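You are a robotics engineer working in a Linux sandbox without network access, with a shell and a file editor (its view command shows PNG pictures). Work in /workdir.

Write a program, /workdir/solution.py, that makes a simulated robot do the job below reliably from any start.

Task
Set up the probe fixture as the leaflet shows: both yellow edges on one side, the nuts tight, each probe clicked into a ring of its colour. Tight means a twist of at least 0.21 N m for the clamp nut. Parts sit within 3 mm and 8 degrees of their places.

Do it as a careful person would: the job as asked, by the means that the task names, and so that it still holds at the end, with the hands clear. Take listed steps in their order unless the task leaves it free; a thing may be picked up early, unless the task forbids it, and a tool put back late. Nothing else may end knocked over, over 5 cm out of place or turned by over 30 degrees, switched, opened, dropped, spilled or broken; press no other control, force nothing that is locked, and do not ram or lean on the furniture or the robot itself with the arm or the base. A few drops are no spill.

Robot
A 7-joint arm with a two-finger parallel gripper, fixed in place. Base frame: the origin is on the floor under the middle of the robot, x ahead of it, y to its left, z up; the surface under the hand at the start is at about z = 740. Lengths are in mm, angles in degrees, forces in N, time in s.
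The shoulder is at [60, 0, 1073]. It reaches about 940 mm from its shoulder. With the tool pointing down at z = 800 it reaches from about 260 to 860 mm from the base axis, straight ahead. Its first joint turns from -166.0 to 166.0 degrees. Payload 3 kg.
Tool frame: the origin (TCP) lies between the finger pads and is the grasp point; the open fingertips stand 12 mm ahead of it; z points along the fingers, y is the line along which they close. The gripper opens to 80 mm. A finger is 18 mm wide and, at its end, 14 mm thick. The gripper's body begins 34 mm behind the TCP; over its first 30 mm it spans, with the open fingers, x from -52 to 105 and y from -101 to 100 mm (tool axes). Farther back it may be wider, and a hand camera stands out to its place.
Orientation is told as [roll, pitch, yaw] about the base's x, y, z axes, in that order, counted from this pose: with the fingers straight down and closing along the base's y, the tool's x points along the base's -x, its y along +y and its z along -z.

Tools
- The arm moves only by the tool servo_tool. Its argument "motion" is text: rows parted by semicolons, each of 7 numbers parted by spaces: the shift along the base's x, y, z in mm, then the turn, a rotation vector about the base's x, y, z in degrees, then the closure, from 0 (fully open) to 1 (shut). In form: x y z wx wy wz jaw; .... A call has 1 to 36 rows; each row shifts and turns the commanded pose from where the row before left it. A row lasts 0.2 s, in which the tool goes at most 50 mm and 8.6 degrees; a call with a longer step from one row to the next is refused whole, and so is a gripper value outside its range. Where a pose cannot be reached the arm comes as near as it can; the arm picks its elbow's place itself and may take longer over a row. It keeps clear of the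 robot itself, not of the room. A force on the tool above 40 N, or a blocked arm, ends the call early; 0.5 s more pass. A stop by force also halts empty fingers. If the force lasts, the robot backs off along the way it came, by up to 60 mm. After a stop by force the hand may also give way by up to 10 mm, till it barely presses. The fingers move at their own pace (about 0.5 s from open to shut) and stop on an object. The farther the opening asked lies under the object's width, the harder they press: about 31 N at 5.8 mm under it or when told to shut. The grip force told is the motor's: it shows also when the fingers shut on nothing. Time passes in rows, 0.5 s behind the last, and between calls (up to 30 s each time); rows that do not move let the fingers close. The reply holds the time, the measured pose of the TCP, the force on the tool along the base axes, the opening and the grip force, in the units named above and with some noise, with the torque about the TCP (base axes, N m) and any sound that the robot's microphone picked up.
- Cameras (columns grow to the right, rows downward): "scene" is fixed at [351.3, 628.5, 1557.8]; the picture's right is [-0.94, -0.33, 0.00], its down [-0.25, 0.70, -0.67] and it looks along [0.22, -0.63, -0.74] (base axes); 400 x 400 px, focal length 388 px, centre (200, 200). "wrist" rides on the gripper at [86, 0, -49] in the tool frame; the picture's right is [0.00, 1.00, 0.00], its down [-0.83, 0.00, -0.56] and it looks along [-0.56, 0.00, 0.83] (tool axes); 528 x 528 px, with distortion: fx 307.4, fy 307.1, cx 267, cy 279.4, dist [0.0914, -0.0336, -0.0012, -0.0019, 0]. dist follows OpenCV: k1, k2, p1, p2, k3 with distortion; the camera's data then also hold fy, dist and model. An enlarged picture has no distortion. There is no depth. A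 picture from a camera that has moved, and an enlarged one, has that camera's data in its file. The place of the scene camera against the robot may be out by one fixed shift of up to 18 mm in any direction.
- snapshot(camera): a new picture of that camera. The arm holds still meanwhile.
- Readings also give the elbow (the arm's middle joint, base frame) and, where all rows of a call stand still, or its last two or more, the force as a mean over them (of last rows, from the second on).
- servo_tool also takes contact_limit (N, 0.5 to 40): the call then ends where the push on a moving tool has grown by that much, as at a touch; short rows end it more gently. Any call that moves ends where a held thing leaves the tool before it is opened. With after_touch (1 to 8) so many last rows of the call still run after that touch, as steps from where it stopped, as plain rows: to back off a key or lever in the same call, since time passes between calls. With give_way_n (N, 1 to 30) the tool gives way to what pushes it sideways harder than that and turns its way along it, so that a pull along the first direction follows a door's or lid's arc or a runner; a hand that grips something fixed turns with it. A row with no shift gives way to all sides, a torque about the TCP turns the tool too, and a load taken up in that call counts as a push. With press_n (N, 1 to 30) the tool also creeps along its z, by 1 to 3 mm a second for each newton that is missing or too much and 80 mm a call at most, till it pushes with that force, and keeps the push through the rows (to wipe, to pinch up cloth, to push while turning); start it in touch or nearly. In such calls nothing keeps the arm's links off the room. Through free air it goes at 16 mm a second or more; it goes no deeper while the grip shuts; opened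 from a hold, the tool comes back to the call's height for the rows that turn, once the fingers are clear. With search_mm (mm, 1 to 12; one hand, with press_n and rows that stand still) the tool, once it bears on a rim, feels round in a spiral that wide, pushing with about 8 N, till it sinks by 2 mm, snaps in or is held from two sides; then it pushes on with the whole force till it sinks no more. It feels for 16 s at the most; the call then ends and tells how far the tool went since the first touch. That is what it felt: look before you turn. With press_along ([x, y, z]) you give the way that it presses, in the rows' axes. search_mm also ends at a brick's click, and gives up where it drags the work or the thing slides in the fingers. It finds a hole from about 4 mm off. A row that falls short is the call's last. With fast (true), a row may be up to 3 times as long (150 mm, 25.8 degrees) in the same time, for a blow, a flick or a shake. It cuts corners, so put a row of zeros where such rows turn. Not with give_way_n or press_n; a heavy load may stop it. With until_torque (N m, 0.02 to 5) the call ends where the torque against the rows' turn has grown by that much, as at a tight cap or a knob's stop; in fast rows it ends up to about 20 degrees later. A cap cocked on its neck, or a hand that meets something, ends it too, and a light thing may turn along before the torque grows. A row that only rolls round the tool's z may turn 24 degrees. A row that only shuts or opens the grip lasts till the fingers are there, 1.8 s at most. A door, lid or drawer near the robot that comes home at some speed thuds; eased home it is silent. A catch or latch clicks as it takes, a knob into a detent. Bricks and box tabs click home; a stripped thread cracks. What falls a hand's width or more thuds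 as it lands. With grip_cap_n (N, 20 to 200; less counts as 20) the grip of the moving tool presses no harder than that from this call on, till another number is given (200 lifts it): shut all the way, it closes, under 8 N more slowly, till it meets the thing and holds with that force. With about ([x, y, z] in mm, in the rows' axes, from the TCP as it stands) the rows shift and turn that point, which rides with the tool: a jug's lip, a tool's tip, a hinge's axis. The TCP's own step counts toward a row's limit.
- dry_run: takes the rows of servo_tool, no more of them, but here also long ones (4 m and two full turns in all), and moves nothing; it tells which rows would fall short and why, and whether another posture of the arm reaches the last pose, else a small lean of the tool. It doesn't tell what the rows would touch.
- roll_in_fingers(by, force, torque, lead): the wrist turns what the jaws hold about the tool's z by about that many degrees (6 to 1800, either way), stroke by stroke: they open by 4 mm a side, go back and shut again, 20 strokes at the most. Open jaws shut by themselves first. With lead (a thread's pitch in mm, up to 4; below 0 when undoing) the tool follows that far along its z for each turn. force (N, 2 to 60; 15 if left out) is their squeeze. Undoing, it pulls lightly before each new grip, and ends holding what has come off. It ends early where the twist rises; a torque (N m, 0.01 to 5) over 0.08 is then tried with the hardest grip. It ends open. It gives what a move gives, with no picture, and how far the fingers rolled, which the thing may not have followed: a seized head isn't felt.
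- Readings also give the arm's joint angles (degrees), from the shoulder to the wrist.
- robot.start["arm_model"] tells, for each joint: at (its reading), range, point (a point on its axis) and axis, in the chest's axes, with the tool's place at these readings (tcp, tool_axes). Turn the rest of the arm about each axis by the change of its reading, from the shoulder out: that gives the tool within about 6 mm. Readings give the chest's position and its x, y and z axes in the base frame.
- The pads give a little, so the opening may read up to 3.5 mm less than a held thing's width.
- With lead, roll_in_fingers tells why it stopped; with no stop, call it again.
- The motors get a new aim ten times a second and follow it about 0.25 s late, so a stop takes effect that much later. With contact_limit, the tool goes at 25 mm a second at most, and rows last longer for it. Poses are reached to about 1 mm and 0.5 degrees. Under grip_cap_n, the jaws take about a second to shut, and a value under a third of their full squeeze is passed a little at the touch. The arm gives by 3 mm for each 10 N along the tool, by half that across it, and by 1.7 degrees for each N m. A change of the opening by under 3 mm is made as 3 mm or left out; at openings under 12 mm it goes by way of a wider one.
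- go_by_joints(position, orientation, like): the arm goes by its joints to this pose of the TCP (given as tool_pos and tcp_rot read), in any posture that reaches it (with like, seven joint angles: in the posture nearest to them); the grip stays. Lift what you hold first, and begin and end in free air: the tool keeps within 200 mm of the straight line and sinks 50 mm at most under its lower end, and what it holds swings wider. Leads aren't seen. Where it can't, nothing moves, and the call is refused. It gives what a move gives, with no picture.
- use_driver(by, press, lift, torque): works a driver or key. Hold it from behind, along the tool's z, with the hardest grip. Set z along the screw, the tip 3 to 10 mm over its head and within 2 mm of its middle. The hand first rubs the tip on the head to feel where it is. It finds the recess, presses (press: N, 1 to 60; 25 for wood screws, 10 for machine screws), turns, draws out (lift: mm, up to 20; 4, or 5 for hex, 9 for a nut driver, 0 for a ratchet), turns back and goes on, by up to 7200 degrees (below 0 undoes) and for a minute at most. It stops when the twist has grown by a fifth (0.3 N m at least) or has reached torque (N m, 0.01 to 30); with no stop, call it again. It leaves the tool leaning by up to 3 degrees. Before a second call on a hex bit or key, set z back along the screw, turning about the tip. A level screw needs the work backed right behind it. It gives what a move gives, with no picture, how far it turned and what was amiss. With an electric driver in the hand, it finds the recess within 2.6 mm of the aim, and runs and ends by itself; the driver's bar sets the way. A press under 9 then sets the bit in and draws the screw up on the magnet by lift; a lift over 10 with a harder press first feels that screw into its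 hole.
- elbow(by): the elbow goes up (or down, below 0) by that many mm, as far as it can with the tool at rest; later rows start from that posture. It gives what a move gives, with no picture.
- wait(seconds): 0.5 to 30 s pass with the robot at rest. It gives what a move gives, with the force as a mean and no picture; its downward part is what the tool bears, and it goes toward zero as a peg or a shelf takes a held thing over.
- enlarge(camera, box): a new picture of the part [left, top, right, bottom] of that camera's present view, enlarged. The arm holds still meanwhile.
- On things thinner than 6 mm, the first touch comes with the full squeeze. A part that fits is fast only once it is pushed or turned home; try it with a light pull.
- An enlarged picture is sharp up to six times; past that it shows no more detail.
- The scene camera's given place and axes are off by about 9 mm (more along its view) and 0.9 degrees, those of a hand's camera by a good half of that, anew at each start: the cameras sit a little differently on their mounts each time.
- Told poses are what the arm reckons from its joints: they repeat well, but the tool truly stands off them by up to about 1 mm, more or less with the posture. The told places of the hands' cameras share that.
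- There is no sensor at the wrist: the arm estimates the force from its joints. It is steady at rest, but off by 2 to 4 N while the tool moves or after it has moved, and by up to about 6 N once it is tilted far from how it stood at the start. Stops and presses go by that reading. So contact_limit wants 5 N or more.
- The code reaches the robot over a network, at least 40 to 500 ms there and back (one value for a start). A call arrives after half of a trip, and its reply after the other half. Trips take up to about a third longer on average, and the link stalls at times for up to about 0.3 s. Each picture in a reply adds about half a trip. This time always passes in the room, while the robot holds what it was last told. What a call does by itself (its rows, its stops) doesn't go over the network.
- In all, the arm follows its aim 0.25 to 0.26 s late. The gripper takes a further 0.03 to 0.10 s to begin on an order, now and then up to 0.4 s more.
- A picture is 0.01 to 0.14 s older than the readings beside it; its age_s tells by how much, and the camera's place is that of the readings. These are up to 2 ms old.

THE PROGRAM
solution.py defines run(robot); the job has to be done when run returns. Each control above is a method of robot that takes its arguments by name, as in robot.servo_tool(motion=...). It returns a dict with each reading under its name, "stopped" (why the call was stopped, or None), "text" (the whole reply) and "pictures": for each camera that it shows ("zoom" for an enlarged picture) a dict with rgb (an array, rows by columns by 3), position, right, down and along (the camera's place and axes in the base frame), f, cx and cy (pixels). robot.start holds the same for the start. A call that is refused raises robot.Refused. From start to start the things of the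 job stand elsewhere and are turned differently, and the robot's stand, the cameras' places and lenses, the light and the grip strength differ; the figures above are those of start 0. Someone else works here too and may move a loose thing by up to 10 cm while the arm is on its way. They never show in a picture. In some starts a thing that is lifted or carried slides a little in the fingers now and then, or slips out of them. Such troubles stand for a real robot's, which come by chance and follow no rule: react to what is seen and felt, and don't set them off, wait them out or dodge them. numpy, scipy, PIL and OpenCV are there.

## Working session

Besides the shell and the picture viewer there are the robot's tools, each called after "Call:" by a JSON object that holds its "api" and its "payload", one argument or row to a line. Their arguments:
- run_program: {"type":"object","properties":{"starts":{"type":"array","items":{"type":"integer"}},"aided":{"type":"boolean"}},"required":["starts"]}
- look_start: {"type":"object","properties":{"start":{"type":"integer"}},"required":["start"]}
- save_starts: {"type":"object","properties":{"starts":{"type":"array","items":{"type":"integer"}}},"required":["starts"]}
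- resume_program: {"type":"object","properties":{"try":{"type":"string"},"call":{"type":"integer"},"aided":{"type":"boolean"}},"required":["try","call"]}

Start 0 reads:
t: 0.0
tool_pos: [342.0, -344.3, 991.7]
tcp_rot: [0.0, -0.1, 0.0]
contact_force: [0.0, 0.0, 0.0]
ft_torque: [0.0, 0.0, 0.0]
gripper_width: 80.0
finger_force: 0.1
joint angles: [-49.1, -11.3, -1.6, 144.1, -0.3, 47.2, -50.4]
elbow: [71.1, -16.1, 1399.0]
chest position: [-0.1, -0.0, 1073.2]
chest axes: [[1.0, 0.0, 0.0], [0.0, 1.0, 0.0], [0.0, 0.0, 1.0]]
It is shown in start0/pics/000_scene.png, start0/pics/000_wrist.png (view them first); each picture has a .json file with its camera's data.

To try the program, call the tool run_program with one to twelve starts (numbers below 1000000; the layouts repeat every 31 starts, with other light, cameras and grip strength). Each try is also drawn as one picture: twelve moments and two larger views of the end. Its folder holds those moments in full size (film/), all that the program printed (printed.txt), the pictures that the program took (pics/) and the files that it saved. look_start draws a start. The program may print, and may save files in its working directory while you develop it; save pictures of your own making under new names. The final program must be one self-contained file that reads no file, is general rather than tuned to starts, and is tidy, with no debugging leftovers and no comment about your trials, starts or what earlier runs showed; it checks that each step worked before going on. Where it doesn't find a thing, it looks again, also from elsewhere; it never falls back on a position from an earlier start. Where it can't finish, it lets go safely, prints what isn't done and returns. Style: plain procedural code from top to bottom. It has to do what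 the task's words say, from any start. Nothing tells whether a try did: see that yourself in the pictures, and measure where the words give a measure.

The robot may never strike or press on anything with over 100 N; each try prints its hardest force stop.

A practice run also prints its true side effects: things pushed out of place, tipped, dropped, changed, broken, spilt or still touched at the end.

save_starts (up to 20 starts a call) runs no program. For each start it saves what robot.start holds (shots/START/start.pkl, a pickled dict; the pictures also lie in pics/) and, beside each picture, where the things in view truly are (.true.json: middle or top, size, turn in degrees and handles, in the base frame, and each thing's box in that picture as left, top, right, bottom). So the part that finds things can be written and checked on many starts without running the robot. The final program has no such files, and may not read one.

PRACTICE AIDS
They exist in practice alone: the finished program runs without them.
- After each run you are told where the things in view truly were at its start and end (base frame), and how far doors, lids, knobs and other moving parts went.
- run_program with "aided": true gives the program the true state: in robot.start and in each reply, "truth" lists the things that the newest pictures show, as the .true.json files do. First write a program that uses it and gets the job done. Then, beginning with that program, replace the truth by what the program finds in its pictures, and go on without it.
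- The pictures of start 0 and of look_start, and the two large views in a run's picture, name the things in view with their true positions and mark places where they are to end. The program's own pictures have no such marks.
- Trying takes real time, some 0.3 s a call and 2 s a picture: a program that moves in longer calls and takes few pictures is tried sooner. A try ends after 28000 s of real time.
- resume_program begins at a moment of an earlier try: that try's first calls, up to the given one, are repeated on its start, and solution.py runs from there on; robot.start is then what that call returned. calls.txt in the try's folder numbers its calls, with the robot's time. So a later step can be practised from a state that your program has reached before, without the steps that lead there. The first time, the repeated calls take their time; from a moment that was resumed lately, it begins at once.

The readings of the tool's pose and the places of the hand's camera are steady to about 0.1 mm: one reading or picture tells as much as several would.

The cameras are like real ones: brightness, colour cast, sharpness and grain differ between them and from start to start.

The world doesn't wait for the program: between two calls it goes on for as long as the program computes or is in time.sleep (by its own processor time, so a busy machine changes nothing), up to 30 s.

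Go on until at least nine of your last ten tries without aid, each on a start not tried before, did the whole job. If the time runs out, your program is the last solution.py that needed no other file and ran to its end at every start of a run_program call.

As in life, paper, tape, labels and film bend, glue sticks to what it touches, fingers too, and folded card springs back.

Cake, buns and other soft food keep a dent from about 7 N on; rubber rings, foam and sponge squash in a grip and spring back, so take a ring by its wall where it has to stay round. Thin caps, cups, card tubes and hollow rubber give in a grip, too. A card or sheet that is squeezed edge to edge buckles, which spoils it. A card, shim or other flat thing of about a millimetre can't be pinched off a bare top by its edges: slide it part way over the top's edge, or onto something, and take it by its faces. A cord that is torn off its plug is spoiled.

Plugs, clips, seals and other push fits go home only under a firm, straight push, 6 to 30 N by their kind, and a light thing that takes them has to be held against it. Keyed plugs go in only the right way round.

```bash
cd /workdir; ls -laR . | head -50; cat start0/pics/*.json
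```

```text
.:
total 16
drwxr-xr-x  4 agent agent 4096 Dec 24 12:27 .
drwxr-xr-x 22 root  root  4096 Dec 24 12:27 ..
drwxr-xr-x  2 agent agent 4096 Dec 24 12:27 pics
drwxr-xr-x  3 agent agent 4096 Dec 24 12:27 start0

./pics:
total 8
drwxr-xr-x 2 agent agent 4096 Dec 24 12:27 .
drwxr-xr-x 4 agent agent 4096 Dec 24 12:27 ..

./start0:
total 12
drwxr-xr-x 3 agent agent 4096 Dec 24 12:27 .
drwxr-xr-x 4 agent agent 4096 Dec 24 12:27 ..
drwxr-xr-x 2 agent agent 4096 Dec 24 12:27 pics

./start0/pics:
total 668
drwxr-xr-x 2 agent agent   4096 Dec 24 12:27 .
drwxr-xr-x 3 agent agent   4096 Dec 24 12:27 ..
-rw-r--r-- 1 agent agent    196 Jan  1  1970 000_scene.json
-rw-r--r-- 1 agent agent 262984 Jan  1  1970 000_scene.png
-rw-r--r-- 1 agent agent    275 Jan  1  1970 000_wrist.json
-rw-r--r-- 1 agent agent 400083 Jan  1  1970 000_wrist.png
{"position": [351.3, 628.5, 1557.8], "right": [-0.943, -0.3329, 0.0], "down": [-0.2468, 0.6991, -0.6711], "along": [0.2234, -0.6328, -0.7414], "f": 388.3, "cx": 200.0, "cy": 200.0, "age_s": 0.044}{"position": [257.3, -343.3, 1040.1], "right": [0.0001, 1.0, -0.0003], "down": [0.8261, 0.0001, 0.5636], "along": [0.5636, -0.0004, -0.8261], "f": 307.4, "cx": 267.0, "cy": 279.4, "fy": 307.1, "dist": [0.0914, -0.0336, -0.0012, -0.0019, 0], "model": "radial", "age_s": 0.041}
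```

View /workdir/start0/pics/000_scene.png

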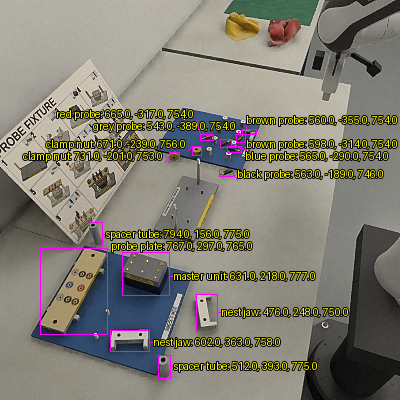

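View /workdir/start0/pics/000_wrist.png

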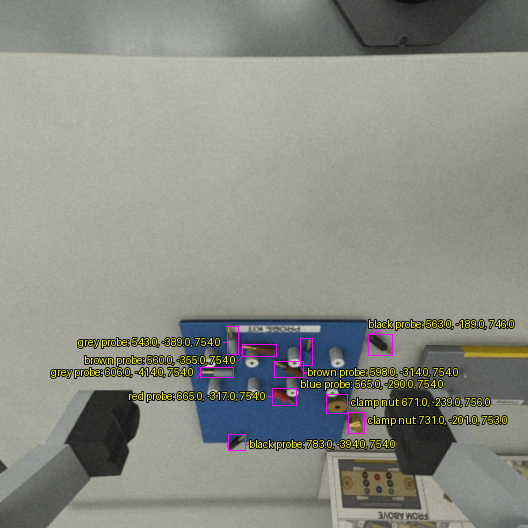

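Call:
{"api": "save_starts", "payload": {
  "starts": [0,1,2,3,4,5,6,7,8,9,10,11,12,13,14,15,16,17,18,19]
}}

```text
shots/0: start.pkl, pics/000_scene.true.json, pics/000_wrist.true.json
shots/1: start.pkl, pics/000_scene.true.json, pics/000_wrist.true.json
shots/2: start.pkl, pics/000_scene.true.json, pics/000_wrist.true.json
shots/3: start.pkl, pics/000_scene.true.json, pics/000_wrist.true.json
shots/4: start.pkl, pics/000_scene.true.json, pics/000_wrist.true.json
shots/5: start.pkl, pics/000_scene.true.json, pics/000_wrist.true.json
shots/6: start.pkl, pics/000_scene.true.json, pics/000_wrist.true.json
shots/7: start.pkl, pics/000_scene.true.json, pics/000_wrist.true.json
shots/8: start.pkl, pics/000_scene.true.json, pics/000_wrist.true.json
shots/9: start.pkl, pics/000_scene.true.json, pics/000_wrist.true.json
shots/10: start.pkl, pics/000_scene.true.json, pics/000_wrist.true.json
shots/11: start.pkl, pics/000_scene.true.json, pics/000_wrist.true.json
shots/12: start.pkl, pics/000_scene.true.json, pics/000_wrist.true.json
shots/13: start.pkl, pics/000_scene.true.json, pics/000_wrist.true.json
shots/14: start.pkl, pics/000_scene.true.json, pics/000_wrist.true.json
shots/15: start.pkl, pics/000_scene.true.json, pics/000_wrist.true.json
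shots/16: start.pkl, pics/000_scene.true.json, pics/000_wrist.true.json
shots/17: start.pkl, pics/000_scene.true.json, pics/000_wrist.true.json
shots/18: start.pkl, pics/000_scene.true.json, pics/000_wrist.true.json
shots/19: start.pkl, pics/000_scene.true.json, pics/000_wrist.true.json
```

```bash
cd /workdir; ls -R shots | head -30; cat shots/0/pics/*scene.true.json; nproc; free -g; python -c "import cv2, scipy, numpy, sys; print(cv2.__version__, scipy.__version__, numpy.__version__, sys.version)"; pip list 2>/dev/null
```

```text
shots:
0
1
10
11
12
13
14
15
16
17
18
19
2
3
4
5
6
7
8
9

shots/0:
pics
start.pkl

shots/0/pics:
000_scene.json
000_scene.png
000_scene.true.json
{"time_s": 0.0, "things": [{"name": "nest jaw", "centre": [602.0, 363.0, 758.0], "size": [34.0, 74.0, 20.0], "yaw": -69.0, "tilt": 0, "foot_top_z": [748.0, 768.0], "box": [110, 330, 149, 351]}, {"name": "spacer tube", "centre": [794.0, 156.0, 775.0], "size": [18.0, 18.0, 70.0], "yaw": 150.0, "tilt": 0, "foot_top_z": [740.0, 810.0], "box": [89, 222, 102, 245]}, {"name": "nest jaw", "centre": [476.0, 248.0, 750.0], "size": [34.0, 74.0, 20.0], "yaw": 28.0, "tilt": 0, "foot_top_z": [740.0, 760.0], "box": [196, 294, 217, 331]}, {"name": "spacer tube", "centre": [512.0, 393.0, 775.0], "size": [18.0, 18.0, 70.0], "yaw": 112.0, "tilt": 0, "foot_top_z": [740.0, 810.0], "box": [158, 355, 170, 378]}, {"name": "master unit", "centre": [631.0, 218.0, 777.0], "size": [88.0, 56.0, 58.0], "yaw": 1.0, "tilt": 0, "foot_top_z": [748.0, 806.0], "box": [122, 252, 169, 295]}, {"name": "probe plate", "centre": [767.0, 297.0, 765.0], "size": [200.0, 56.0, 10.0], "yaw": -87.0, "tilt": 0, "foot_top_z": [760.0, 770.0], "box": [40, 248, 107, 334]}, {"name": "clamp nut", "centre": [731.0, -201.0, 753.0], "size": [28.0, 28.0,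 17.0], "yaw": 25.0, "tilt": 90, "foot_top_z": [735.0, 771.0], "box": [169, 152, 179, 161]}, {"name": "clamp nut", "centre": [671.0, -239.0, 756.0], "size": [28.0, 28.0, 17.0], "yaw": 159.0, "tilt": 0, "foot_top_z": [748.0, 765.0], "box": [192, 146, 201, 155]}, {"name": "brown probe", "centre": [598.0, -314.0, 754.0], "size": [12.0, 12.0, 45.0], "yaw": -33.0, "tilt": 90, "foot_top_z": [746.0, 761.0], "box": [220, 139, 231, 147]}, {"name": "black probe", "centre": [563.0, -189.0, 746.0], "size": [12.0, 12.0, 45.0], "yaw": -43.0, "tilt": 90, "foot_top_z": [738.0, 753.0], "box": [219, 169, 233, 176]}, {"name": "grey probe", "centre": [543.0, -389.0, 754.0], "size": [12.0, 12.0, 45.0], "yaw": 94.0, "tilt": 90, "foot_top_z": [746.0, 761.0], "box": [242, 129, 256, 134]}, {"name": "brown probe", "centre": [560.0, -355.0, 754.0], "size": [12.0, 12.0, 45.0], "yaw": -14.0, "tilt": 90, "foot_top_z": [747.0, 760.0], "box": [236, 134, 245, 142]}, {"name": "black probe", "centre": [783.0, -394.0, 754.0], "size": [12.0, 12.0, 45.0], "yaw": 52.0, "tilt": 90, "foot_top_z": [746.0, 761.0]}, {"name": "grey probe", "centre": [606.0, -414.0, 754.0], "size": [12.0, 12.0, 45.0], "yaw": -1.0, "tilt": 90, "foot_top_z": [746.0, 761.0]}, {"name": "red probe", "centre": [665.0, -317.0, 754.0], "size": [12.0, 12.0, 45.0], "yaw": -43.0, "tilt": 90, "foot_top_z": [746.0, 761.0], "box": [200, 134, 213, 140]}, {"name": "blue probe", "centre": [565.0, -290.0, 754.0], "size": [12.0, 12.0, 45.0], "yaw": 84.0, "tilt": 90, "foot_top_z": [746.0, 761.0], "box": [227, 146, 241, 152]}]}2
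               total        used        free      shared  buff/cache   available
Mem:               3           0           3           0           0           3
Swap:              0           0           0
4.12.0 1.16.1 2.3.5 3.13.15 (main, Aug  5 2026, 12:25:43) [GCC 15.3.0]
```

```bash
cd /workdir; python -c "
import pickle
s=pickle.load(open('shots/0/start.pkl','rb'))
for k,v in s.items():
    if k=='pictures':
        for c,p in v.items(): print(c,{a:(b.shape if a=='rgb' else b) for a,b in p.items()})
    else: print(k,repr(v))
"
python -c "
from PIL import Image
ims=[Image.open(f'shots/{i}/pics/000_scene.png') for i in range(20)]
W=Image.new('RGB',(400*4,400*3))
for i in range(12): W.paste(ims[i],(400*(i%4),400*(i//4)))
W.save('m1.png')
ims=[Image.open(f'shots/{i}/pics/000_wrist.png') for i in range(20)]
W=Image.new('RGB',(528*3,528*2))
for i in range(6): W.paste(ims[i],(528*(i%3),528*(i//3)))
W.save('m2.png')
"; which gcc g++ cc; python -c "import torch" ; python -c "import sklearn"; python -c "import matplotlib"; ls $(python -c "import numpy,os;print(os.path.dirname(os.path.dirname(numpy.__file__)))")
```

```text
stopped None
text 't: 0.0\ntool_pos: [342.0, -344.3, 991.7]\ntcp_rot: [0.0, -0.1, 0.0]\ncontact_force: [0.0, 0.0, 0.0]\nft_torque: [0.0, 0.0, 0.0]\ngripper_width: 80.0\nfinger_force: 0.1\njoint angles: [-49.1, -11.3, -1.6, 144.1, -0.3, 47.2, -50.4]\nelbow: [71.1, -16.1, 1399.0]\nchest position: [-0.1, -0.0, 1073.2]\nchest axes: [[1.0, 0.0, 0.0], [0.0, 1.0, 0.0], [0.0, 0.0, 1.0]]'
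t 0.0
tool_pos [342.0, -344.3, 991.7]
tcp_rot [0.0, -0.1, 0.0]
contact_force [0.0, 0.0, 0.0]
ft_torque [0.0, 0.0, 0.0]
gripper_width 80.0
finger_force 0.1
joint angles [-49.1, -11.3, -1.6, 144.1, -0.3, 47.2, -50.4]
elbow [71.1, -16.1, 1399.0]
chest position [-0.1, -0.0, 1073.2]
chest axes [[1.0, 0.0, 0.0], [0.0, 1.0, 0.0], [0.0, 0.0, 1.0]]
scene {'position': array([ 351.3,  628.5, 1557.8]), 'right': array([-0.943 , -0.3329,  0.    ]), 'down': array([-0.2468,  0.6991, -0.6711]), 'along': array([ 0.2234, -0.6328, -0.7414]), 'f': 388.3, 'cx': 200.0, 'cy': 200.0, 'age_s': 0.044, 'rgb': (400, 400, 3)}
wrist {'position': array([ 257.3, -343.3, 1040.1]), 'right': array([ 1.e-04,  1.e+00, -3.e-04]), 'down': array([8.261e-01, 1.000e-04, 5.636e-01]), 'along': array([ 5.636e-01, -4.000e-04, -8.261e-01]), 'f': 307.4, 'cx': 267.0, 'cy': 279.4, 'fy': 307.1, 'dist': array([ 0.0914, -0.0336, -0.0012, -0.0019,  0.    ]), 'model': 'radial', 'age_s': 0.041, 'rgb': (528, 528, 3)}
arm_model {'at': [-49.12, -11.26, -1.57, 144.06, -0.34, 47.17, -50.41], 'range': [[-164.0, 164.0], [-99.0, 99.0], [-164.0, 164.0], [6.0, 174.0], [-164.0, 164.0], [-33.0, 179.0], [-209.0, 119.0]], 'point': [[60.0, 0.0, 0.0], [60.0, 0.0, 0.0], [19.6, 46.7, 309.9], [70.8, -16.0, 326.0], [285.8, -276.5, 125.6], [285.8, -276.5, 125.6], [342.0, -344.3, 18.6]], 'axis': [[0.0, 0.0, 1.0], [0.7561, 0.6545, 0.0], [-0.1278, 0.1476, 0.9808], [0.7733, 0.634, 0.0053], [0.4679, -0.5651, -0.6795], [0.7708, 0.6371, 0.001], [0.001, 0.0004, -1.0]], 'slides': [False, False, False, False, False, False, False], 'tcp': [342.1, -344.3, -81.4], 'tool_axes': [[-1.0, 0.0002, -0.001], [0.0002, 1.0, 0.0004], [0.001, 0.0004, -1.0]]}
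OpenGL
PIL
__pycache__
absl
absl_py-2.2.2.dist-info
etils
etils-1.12.0.dist-info
fsspec
fsspec-2024.12.0.dist-info
glfw
glfw-2.10.0.dist-info
importlib_resources
importlib_resources-6.4.4.dist-info
mujoco
mujoco-3.10.0.dist-info
mujoco.libs
numpy
numpy-2.3.5.dist-info
numpy.libs
pillow-12.3.0.dist-info
pillow.libs
pyopengl-3.1.10.dist-info
scipy
scipy-1.16.1.dist-info
scipy.libs
typing_extensions-4.15.0.dist-info
typing_extensions.py
zipp
zipp-3.21.0.dist-infowhich: no gcc in (/usr/local/sbin:/usr/local/bin:/usr/sbin:/usr/bin:/sbin:/bin)
which: no g++ in (/usr/local/sbin:/usr/local/bin:/usr/sbin:/usr/bin:/sbin:/bin)
which: no cc in (/usr/local/sbin:/usr/local/bin:/usr/sbin:/usr/bin:/sbin:/bin)
Traceback (most recent call last):
  File "<string>", line 1, in <module>
    import torch
ModuleNotFoundError: No module named 'torch'
Traceback (most recent call last):
  File "<string>", line 1, in <module>
    import sklearn
ModuleNotFoundError: No module named 'sklearn'
Traceback (most recent call last):
  File "<string>", line 1, in <module>
    import matplotlib
ModuleNotFoundError: No module named 'matplotlib'
```

View /workdir/m1.png

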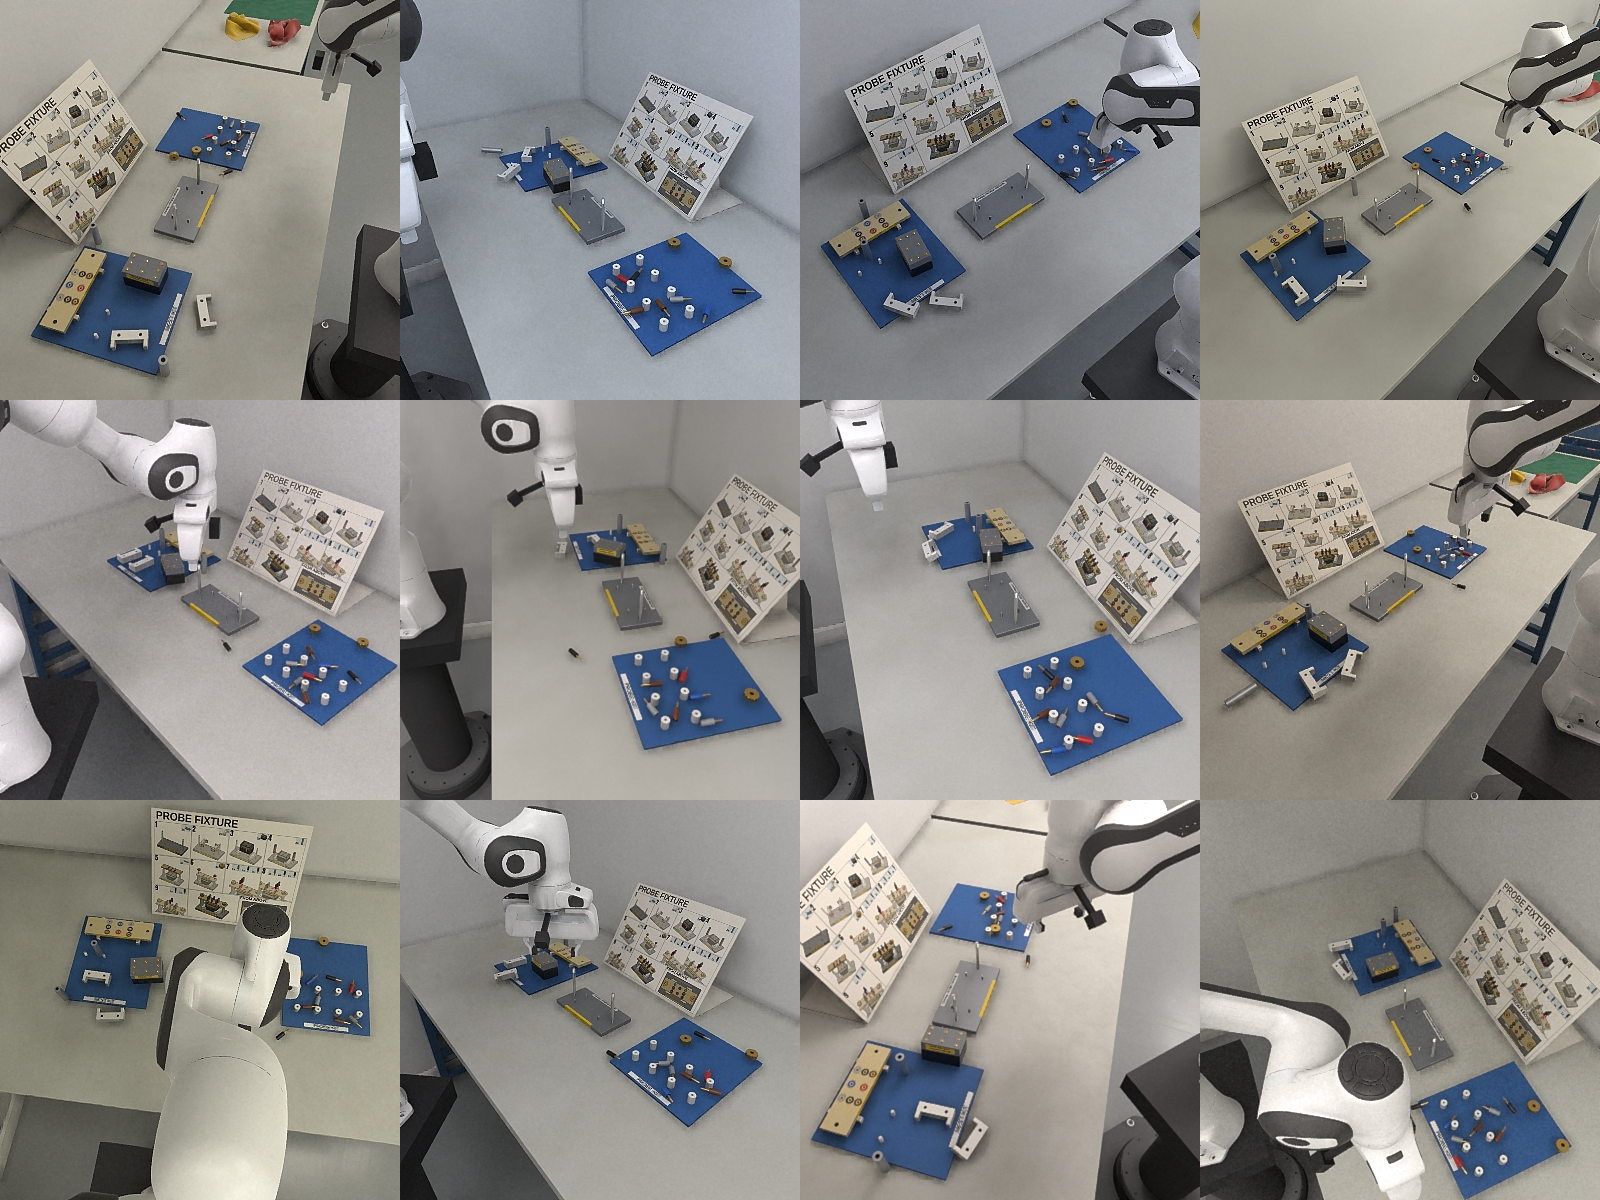

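View /workdir/m2.png

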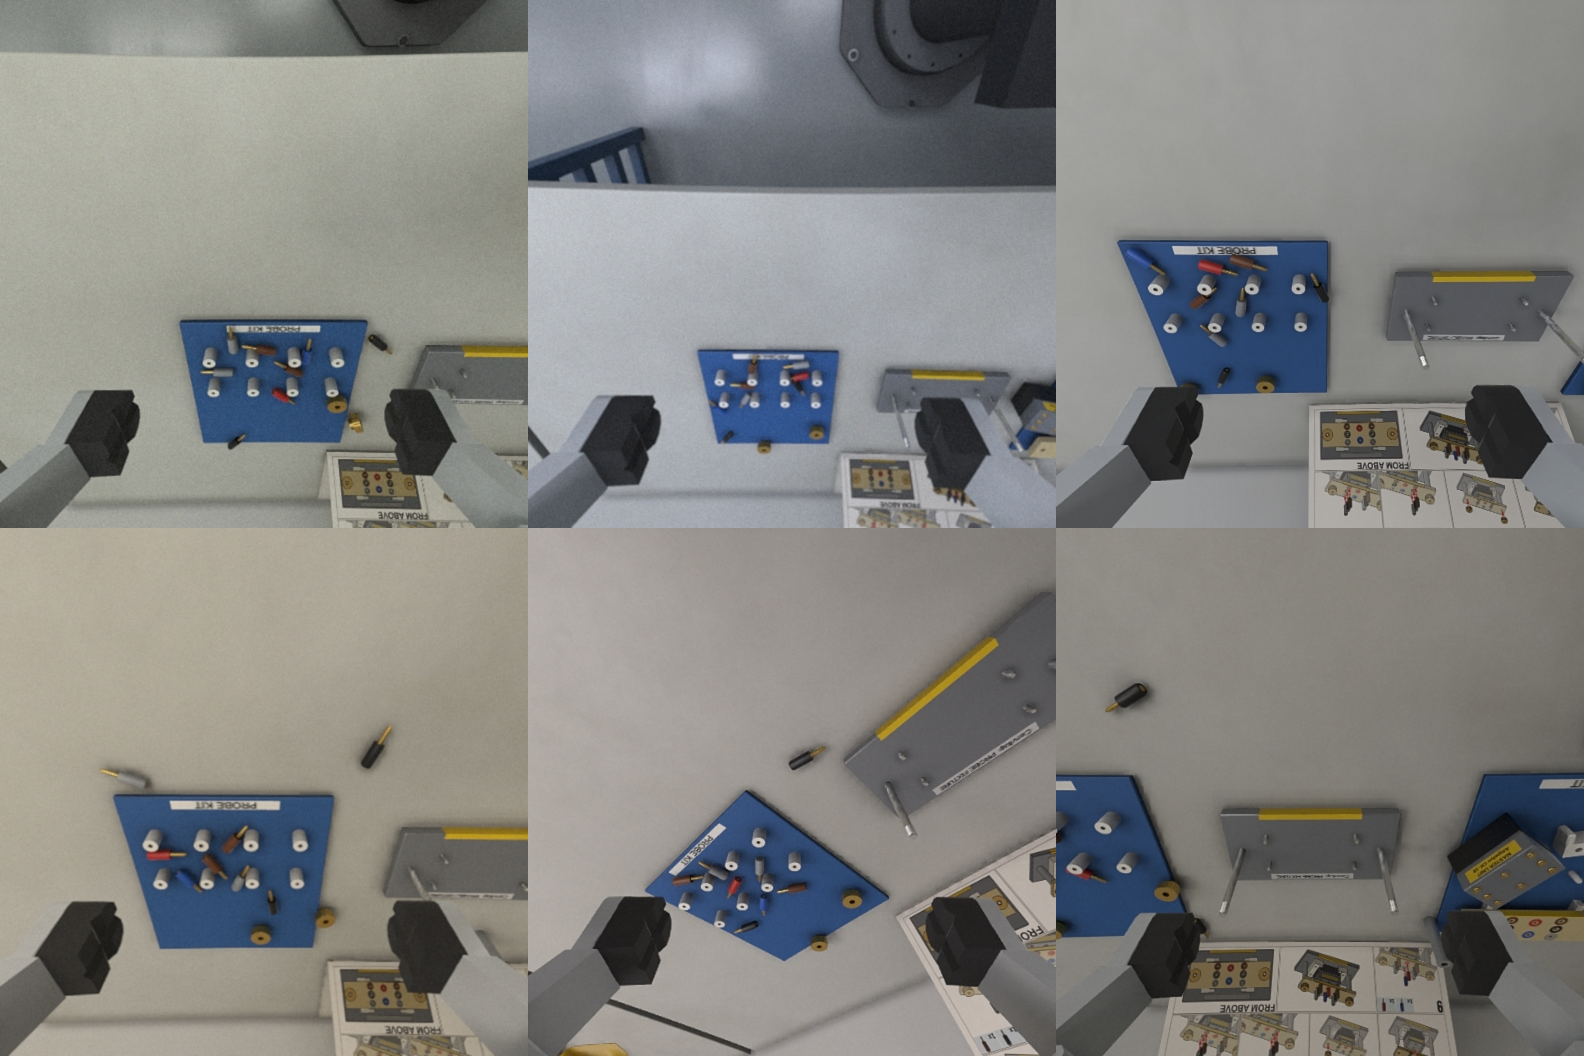

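Call:
{"api": "save_starts", "payload": {
  "starts": [20,21,22,23,24,25,26,27,28,29,30]
}}

```text
shots/20: start.pkl, pics/000_scene.true.json, pics/000_wrist.true.json
shots/21: start.pkl, pics/000_scene.true.json, pics/000_wrist.true.json
shots/22: start.pkl, pics/000_scene.true.json, pics/000_wrist.true.json
shots/23: start.pkl, pics/000_scene.true.json, pics/000_wrist.true.json
shots/24: start.pkl, pics/000_scene.true.json, pics/000_wrist.true.json
shots/25: start.pkl, pics/000_scene.true.json, pics/000_wrist.true.json
shots/26: start.pkl, pics/000_scene.true.json, pics/000_wrist.true.json
shots/27: start.pkl, pics/000_scene.true.json, pics/000_wrist.true.json
shots/28: start.pkl, pics/000_scene.true.json, pics/000_wrist.true.json
shots/29: start.pkl, pics/000_scene.true.json, pics/000_wrist.true.json
shots/30: start.pkl, pics/000_scene.true.json, pics/000_wrist.true.json
```

```bash
cd /workdir; cat > solution.py <<'E'
import numpy as np
def run(robot):
    r=robot.start
    print(r['text'])
    p=np.array(r['tool_pos'])
    def go(tgt):
        nonlocal p
        d=np.array(tgt)-p
        n=int(np.ceil(np.linalg.norm(d)/45))
        r=robot.servo_tool(motion=';'.join(['%.2f %.2f %.2f 0 0 0 0'%tuple(d/n)]*n))
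        p=np.array(tgt,float)
        print(r['text'], list(r['pictures']))
        return r
    go([600,-20,1100])
    r=robot.servo_tool(motion=';'.join(['0 0 0 0 -5 0 0']*5))
    print(r['text'])
    robot.snapshot(camera='wrist')
    for b in [[130,130,400,400]]:
        r=robot.enlarge(camera='wrist',box=b)
        print(r['text'])
E
python - <<'E'
import json,pickle
for i in range(20):
    s=pickle.load(open(f'/workdir/shots/{i}/start.pkl','rb'))
    print(i,s['tool_pos'],s['tcp_rot'],s['chest position'],s['joint angles'])
E
```

```text
0 [342.0, -344.3, 991.7] [0.0, -0.1, 0.0] [-0.1, -0.0, 1073.2] [-49.1, -11.3, -1.6, 144.1, -0.3, 47.2, -50.4]
1 [212.1, -340.7, 1066.0] [-0.1, 0.2, 0.2] [0.0, 0.1, 1073.2] [-65.3, -30.7, -0.5, 149.7, -0.5, 61.1, -65.7]
2 [435.8, -117.6, 1025.0] [0.0, 0.1, 0.0] [-0.0, -0.1, 1073.2] [-11.4, -23.8, -6.0, 150.4, -3.0, 53.4, -15.1]
3 [419.6, -243.7, 986.1] [0.1, 0.0, -0.2] [0.1, -0.1, 1073.1] [13.0, -18.1, -47.3, 145.7, -17.7, 48.2, -20.6]
4 [383.1, 362.3, 1011.1] [0.0, 0.0, 0.0] [0.1, 0.1, 1073.2] [48.3, -6.3, 0.0, 135.4, 0.0, 51.0, 48.3]
5 [444.1, -62.0, 993.6] [0.0, 0.0, 0.0] [-0.1, 0.0, 1072.9] [-7.9, -21.5, -1.3, 153.6, -0.6, 47.8, -8.7]
6 [377.6, -33.3, 1071.1] [0.0, -0.1, 0.1] [-0.1, -0.1, 1072.9] [4.7, -43.1, -9.8, 156.8, -7.4, 65.9, 0.4]
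7 [391.7, -71.1, 1034.5] [-0.1, -0.1, -0.1] [0.1, -0.1, 1073.0] [-11.4, -35.8, -0.7, 158.2, -0.5, 57.4, -11.5]
8 [502.9, -89.3, 988.2] [0.0, 0.0, 0.0] [0.1, -0.0, 1073.0] [11.1, -10.5, -22.5, 143.0, -5.5, 46.9, -7.3]
9 [340.7, -345.4, 989.0] [0.1, 0.0, 0.1] [0.0, -0.1, 1073.1] [-49.6, -11.0, -1.4, 144.2, -0.3, 46.8, -50.7]
10 [407.1, 263.4, 1017.7] [0.0, 0.0, 0.0] [-0.1, 0.2, 1073.0] [36.8, -15.3, 0.4, 143.8, 0.1, 51.5, 37.1]
11 [388.1, -293.5, 1010.8] [0.0, -0.1, 0.1] [-0.0, -0.1, 1073.2] [13.1, -23.4, -53.8, 142.7, -23.2, 53.9, -24.2]
12 [394.3, 143.0, 1065.6] [0.0, 0.0, 0.0] [-0.0, -0.1, 1073.0] [21.6, -32.7, 1.4, 151.2, 0.9, 61.5, 22.4]
13 [424.7, 293.2, 1007.4] [0.0, 0.0, 0.1] [-0.1, -0.1, 1072.9] [38.6, -8.9, 0.1, 138.9, 0.0, 50.0, 38.7]
14 [444.5, -194.5, 1043.5] [0.0, 0.0, 0.0] [-0.0, 0.0, 1072.9] [16.8, -24.5, -41.7, 142.0, -18.9, 58.2, -11.9]
15 [464.0, -141.1, 989.1] [0.0, 0.1, 0.0] [-0.1, 0.0, 1073.0] [17.0, -17.1, -36.5, 146.9, -13.6, 47.9, -9.0]
16 [481.3, -59.7, 1002.9] [0.0, 0.0, 0.0] [0.3, 0.0, 1073.0] [-2.8, -15.8, -5.2, 146.7, -1.9, 49.0, -6.7]
17 [430.8, 357.2, 994.2] [0.0, 0.0, 0.1] [-0.1, -0.0, 1072.9] [43.1, -0.1, 0.7, 130.8, 0.0, 49.3, 43.8]
18 [430.6, 358.5, 986.4] [0.1, 0.0, 0.0] [-0.0, 0.0, 1072.9] [43.3, 0.7, 0.8, 131.2, 0.1, 48.0, 44.0]
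19 [233.7, 418.3, 988.5] [0.0, 0.0, 0.0] [0.1, -0.1, 1073.2] [66.9, -9.6, 0.6, 142.8, 0.1, 46.8, 67.4]
```

Call:
{"api": "run_program", "payload": {
  "starts": [0],
  "aided": true
}}

```text
start 0: the program ran to its end; ended at 5 s after 4 calls; force stops 0; side effects: none; picture: runs/003_start0/film.png
truly, at the start (base frame, mm): nest jaw middle [602.0, 363.0, 758.0], turned -69.0 degrees; spacer tube middle [794.0, 156.0, 775.0], turned 150.0 degrees; nest jaw middle [476.0, 248.0, 750.0], turned 28.0 degrees; spacer tube middle [512.0, 393.0, 775.0], turned 112.0 degrees; master unit middle [631.0, 218.0, 777.0], turned 1.0 degrees; probe plate middle [767.0, 297.0, 765.0], turned -87.0 degrees; clamp nut middle [731.0, -201.0, 753.0], turned 25.0 degrees; clamp nut middle [671.0, -239.0, 756.0], turned 159.0 degrees; brown probe middle [598.0, -314.0, 754.0], turned -33.0 degrees; black probe middle [563.0, -189.0, 746.0], turned -43.0 degrees; grey probe middle [543.0, -389.0, 754.0], turned 94.0 degrees; brown probe middle [560.0, -355.0, 754.0], turned -14.0 degrees; black probe middle [783.0, -394.0, 754.0], turned 52.0 degrees; grey probe middle [606.0, -414.0, 754.0], turned -1.0 degrees; red probe middle [665.0, -317.0, 754.0], turned -43.0 degrees; blue probe middle [565.0, -290.0, 754.0], turned 84.0 degrees
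truly, at the end (base frame, mm): nest jaw middle [602.0, 363.0, 758.0], turned -69.0 degrees; spacer tube middle [794.0, 156.0, 775.0], turned 150.0 degrees; nest jaw middle [476.0, 248.0, 750.0], turned 28.0 degrees; spacer tube middle [512.0, 393.0, 775.0], turned 112.0 degrees; master unit middle [631.0, 218.0, 777.0], turned 1.0 degrees; probe plate middle [767.0, 297.0, 765.0], turned -87.0 degrees; clamp nut middle [731.0, -201.0, 753.0], turned 25.0 degrees; clamp nut middle [671.0, -239.0, 756.0], turned 159.0 degrees; brown probe middle [598.0, -314.0, 754.0], turned -33.0 degrees; black probe middle [563.0, -189.0, 746.0], turned -43.0 degrees; grey probe middle [543.0, -389.0, 754.0], turned 94.0 degrees; brown probe middle [560.0, -355.0, 754.0], turned -14.0 degrees; black probe middle [783.0, -394.0, 754.0], turned 52.0 degrees; red probe middle [665.0, -317.0, 754.0], turned -43.0 degrees; blue probe middle [565.0, -290.0, 754.0], turned 84.0 degrees; fixture base middle [620.0, -25.0, 794.0], turned -90.0 degrees
t: 0.0
tool_pos: [342.0, -344.3, 991.7]
tcp_rot: [0.0, -0.1, 0.0]
contact_force: [0.0, 0.0, 0.0]
ft_torque: [0.0, 0.0, 0.0]
gripper_width: 80.0
finger_force: 0.1
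joint angles: [-49.1, -11.3, -1.6, 144.1, -0.3, 47.2, -50.4]
elbow: [71.1, -16.1, 1399.0]
chest position: [-0.1, -0.0, 1073.2]
chest axes: [[1.0, 0.0, 0.0], [0.0, 1.0, 0.0], [0.0, 0.0, 1.0]]
t: 2.8
tool_pos: [600.4, -19.9, 1100.3]
tcp_rot: [0.0, 0.0, 0.0]
contact_force: [0.0, -1.4, 0.6]
ft_torque: [0.24, 0.05, -0.08]
gripper_width: 80.0
finger_force: 0.0
joint angles: [-27.2, -2.7, 24.7, 117.0, 1.2, 65.4, -3.0]
elbow: [129.0, 3.1, 1392.1]
joints allow a turn about the tool's z of: [120.0, -200.0]
chest position: [-0.1, -0.0, 1073.2]
chest axes: [[1.0, 0.0001, 0.0], [-0.0001, 1.0, 0.0], [0.0, 0.0, 1.0]] []
t: 4.5
tool_pos: [599.8, -20.6, 1099.8]
tcp_rot: [-0.1, -24.9, 0.1]
contact_force: [0.2, 0.2, 1.7]
ft_torque: [0.0, 0.11, -0.16]
gripper_width: 80.0
finger_force: 0.1
joint angles: [-27.6, -14.2, 24.9, 137.1, 13.0, 31.4, -11.7]
elbow: [71.9, 33.0, 1397.8]
joints allow a turn about the tool's z of: [160.0, -210.0]
chest position: [-0.2, -0.0, 1073.2]
chest axes: [[1.0, 0.0, 0.0001], [0.0, 1.0, 0.0], [-0.0001, 0.0, 1.0]]
1.99 times; it has an f, cx and cy of its own
```

```bash
cd /workdir; ls -R runs; cat runs/*/calls.txt; cat runs/*/pics/*zoom.json
```

```text
runs:
003_start0

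runs/003_start0:
calls.txt
film
film.png
pics
printed.txt
solution.py

runs/003_start0/film:
00_0s.png
01_0s.png
02_0s.png
03_0s.png
04_0s.png
05_0s.png
06_5s.png
07_5s.png
08_5s.png
09_5s.png
10_5s.png
11_5s.png

runs/003_start0/pics:
000_scene.json
000_scene.png
000_wrist.json
000_wrist.png
003_wrist.json
003_wrist.png
004_zoom.json
004_zoom.png
1 2.8 s servo_tool
2 4.5 s servo_tool
3 4.7 s snapshot
4 4.9 s enlarge
{"position": [502.3, -19.8, 1107.4], "right": [-0.0021, 1.0, -0.002], "down": [0.5134, 0.0028, 0.8582], "along": [0.8582, 0.0008, -0.5134], "f": 610.7, "cx": 267.0, "cy": 290.9, "age_s": 0.031}
```

View /workdir/runs/003_start0/pics/003_wrist.png

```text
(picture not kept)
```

View /workdir/runs/003_start0/film.png

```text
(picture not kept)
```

```bash
cd /workdir; cat > solution.py <<'E'
import numpy as np
def run(robot):
    r=robot.start
    p=np.array(r['tool_pos'])
    def go(tgt):
        nonlocal p
        d=np.array(tgt)-p
        n=int(np.ceil(np.linalg.norm(d)/45))
        r=robot.servo_tool(motion=';'.join(['%.2f %.2f %.2f 0 0 0 0'%tuple(d/n)]*n))
        p=np.array(tgt,float)
        return r
    go([600,-20,1100])
    r=robot.servo_tool(motion=';'.join(['0 0 0 0 -5 0 0']*5))
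    for y in (185,240,298):
        for x in (125,190,255,320):
            r=robot.enlarge(camera='wrist',box=[x,y,x+85,y+85])
    r=robot.servo_tool(motion=';'.join(['0 0 0 0 5 0 0']*5))
    go([600,-20,900])
    r=robot.snapshot(camera='wrist')
    print(r['truth'])
    go([630,290,900])
    r=robot.snapshot(camera='wrist')
    go([740,290,880])
    r=robot.snapshot(camera='wrist')
    go([630,-300,950])
    go([630,-300,850])
    r=robot.snapshot(camera='wrist')
    print(r['truth'])
E
```

```text
(no output)
```

Call:
{"api": "run_program", "payload": {
  "starts": [0],
  "aided": true
}}

```text
start 0: the program ran to its end; ended at 22 s after 24 calls; force stops 0; side effects: none; picture: runs/004_start0/film.png
truly, at the start (base frame, mm): nest jaw middle [602.0, 363.0, 758.0], turned -69.0 degrees; spacer tube middle [794.0, 156.0, 775.0], turned 150.0 degrees; nest jaw middle [476.0, 248.0, 750.0], turned 28.0 degrees; spacer tube middle [512.0, 393.0, 775.0], turned 112.0 degrees; master unit middle [631.0, 218.0, 777.0], turned 1.0 degrees; probe plate middle [767.0, 297.0, 765.0], turned -87.0 degrees; clamp nut middle [731.0, -201.0, 753.0], turned 25.0 degrees; clamp nut middle [671.0, -239.0, 756.0], turned 159.0 degrees; brown probe middle [598.0, -314.0, 754.0], turned -33.0 degrees; black probe middle [563.0, -189.0, 746.0], turned -43.0 degrees; grey probe middle [543.0, -389.0, 754.0], turned 94.0 degrees; brown probe middle [560.0, -355.0, 754.0], turned -14.0 degrees; black probe middle [783.0, -394.0, 754.0], turned 52.0 degrees; grey probe middle [606.0, -414.0, 754.0], turned -1.0 degrees; red probe middle [665.0, -317.0, 754.0], turned -43.0 degrees; blue probe middle [565.0, -290.0, 754.0], turned 84.0 degrees
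truly, at the end (base frame, mm): nest jaw middle [602.0, 363.0, 758.0], turned -69.0 degrees; spacer tube middle [794.0, 156.0, 775.0], turned 150.0 degrees; nest jaw middle [476.0, 248.0, 750.0], turned 28.0 degrees; spacer tube middle [512.0, 393.0, 775.0], turned 112.0 degrees; master unit middle [631.0, 218.0, 777.0], turned 1.0 degrees; probe plate middle [767.0, 297.0, 765.0], turned -87.0 degrees; clamp nut middle [731.0, -201.0, 753.0], turned 25.0 degrees; clamp nut middle [671.0, -239.0, 756.0], turned 159.0 degrees; brown probe middle [598.0, -314.0, 754.0], turned -33.0 degrees; black probe middle [563.0, -189.0, 746.0], turned -43.0 degrees; grey probe middle [543.0, -389.0, 754.0], turned 94.0 degrees; brown probe middle [560.0, -355.0, 754.0], turned -14.0 degrees; black probe middle [783.0, -394.0, 754.0], turned 52.0 degrees; grey probe middle [606.0, -414.0, 754.0], turned -1.0 degrees; red probe middle [665.0, -317.0, 754.0], turned -43.0 degrees; blue probe middle [565.0, -290.0, 754.0], turned 84.0 degrees
0], 'size': [210.0, 110.0, 108.0], 'yaw': -90.0, 'tilt': 0, 'foot_top_z': [740.0, 848.0]}, {'name': 'probe fixture leaflet', 'centre': [930.0, -25.0, 873.0], 'size': [420.0, 193.0, 265.0], 'yaw': -90.0, 'tilt': 0, 'foot_top_z': [740.0, 1005.0]}]
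[{'name': 'nest jaw', 'centre': [602.0, 363.0, 758.0], 'size': [34.0, 74.0, 20.0], 'yaw': -69.0, 'tilt': 0, 'foot_top_z': [748.0, 768.0]}, {'name': 'spacer tube', 'centre': [794.0, 156.0, 775.0], 'size': [18.0, 18.0, 70.0], 'yaw': 150.0, 'tilt': 0, 'foot_top_z': [740.0, 810.0]}, {'name': 'nest jaw', 'centre': [476.0, 248.0, 750.0], 'size': [34.0, 74.0, 20.0], 'yaw': 28.0, 'tilt': 0, 'foot_top_z': [740.0, 760.0]}, {'name': 'spacer tube', 'centre': [512.0, 393.0, 775.0], 'size': [18.0, 18.0, 70.0], 'yaw': 112.0, 'tilt': 0, 'foot_top_z': [740.0, 810.0]}, {'name': 'master unit', 'centre': [631.0, 218.0, 777.0], 'size': [88.0, 56.0, 58.0], 'yaw': 1.0, 'tilt': 0, 'foot_top_z': [748.0, 806.0]}, {'name': 'probe plate', 'centre': [767.0, 297.0, 765.0], 'size': [200.0, 56.0, 10.0], 'yaw': -87.0, 'tilt': 0, 'foot_top_z': [760.0, 770.0]}, {'name': 'clamp nut', 'centre': [731.0, -201.0, 753.0], 'size': [28.0, 28.0, 17.0], 'yaw': 25.0, 'tilt': 90, 'foot_top_z': [735.0, 771.0]}, {'name': 'clamp nut', 'centre': [671.0, -239.0, 756.0], 'size': [28.0, 28.0, 17.0], 'yaw': 159.0, 'tilt': 0, 'foot_top_z': [748.0, 765.0]}, {'name': 'brown probe', 'centre': [598.0, -314.0, 754.0], 'size': [12.0, 12.0, 45.0], 'yaw': -33.0, 'tilt': 90, 'foot_top_z': [746.0, 761.0]}, {'name': 'black probe', 'centre': [563.0, -189.0, 746.0], 'size': [12.0, 12.0, 45.0], 'yaw': -43.0, 'tilt': 90, 'foot_top_z': [738.0, 753.0]}, {'name': 'grey probe', 'centre': [543.0, -389.0, 754.0], 'size': [12.0, 12.0, 45.0], 'yaw': 94.0, 'tilt': 90, 'foot_top_z': [746.0, 761.0]}, {'name': 'brown probe', 'centre': [560.0, -355.0, 754.0], 'size': [12.0, 12.0, 45.0], 'yaw': -14.0, 'tilt': 90, 'foot_top_z': [747.0, 760.0]}, {'name': 'black probe', 'centre': [783.0, -394.0, 754.0], 'size': [12.0, 12.0, 45.0], 'yaw': 52.0, 'tilt': 90, 'foot_top_z':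 [746.0, 761.0]}, {'name': 'grey probe', 'centre': [606.0, -414.0, 754.0], 'size': [12.0, 12.0, 45.0], 'yaw': -1.0, 'tilt': 90, 'foot_top_z': [746.0, 761.0]}, {'name': 'red probe', 'centre': [665.0, -317.0, 754.0], 'size': [12.0, 12.0, 45.0], 'yaw': -43.0, 'tilt': 90, 'foot_top_z': [746.0, 761.0]}, {'name': 'blue probe', 'centre': [565.0, -290.0, 754.0], 'size': [12.0, 12.0, 45.0], 'yaw': 84.0, 'tilt': 90, 'foot_top_z': [746.0, 761.0]}]
```

```bash
cd /workdir; ls runs/004_start0/pics/*.png; python -c "
from PIL import Image
import glob
f=sorted(glob.glob('runs/004_start0/pics/*zoom.png'))
ims=[Image.open(x).rotate(180) for x in f][::-1]
print(ims[0].size)
s=ims[0].size[0]
for k in range(3):
  W=Image.new('RGB',(s*2,s*2))
  for i in range(4): W.paste(ims[4*k+i],(s*(i%2),s*(i//2)))
  W.save(f'l{k}.png')
"
```

```text
runs/004_start0/pics/000_scene.png
runs/004_start0/pics/000_wrist.png
runs/004_start0/pics/004_zoom.png
runs/004_start0/pics/005_zoom.png
runs/004_start0/pics/006_zoom.png
runs/004_start0/pics/007_zoom.png
runs/004_start0/pics/008_zoom.png
runs/004_start0/pics/009_zoom.png
runs/004_start0/pics/010_zoom.png
runs/004_start0/pics/011_zoom.png
runs/004_start0/pics/012_zoom.png
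runs/004_start0/pics/013_zoom.png
runs/004_start0/pics/014_zoom.png
runs/004_start0/pics/015_zoom.png
runs/004_start0/pics/019_wrist.png
runs/004_start0/pics/021_wrist.png
runs/004_start0/pics/024_wrist.png
runs/004_start0/pics/028_wrist.png
(528, 528)
```

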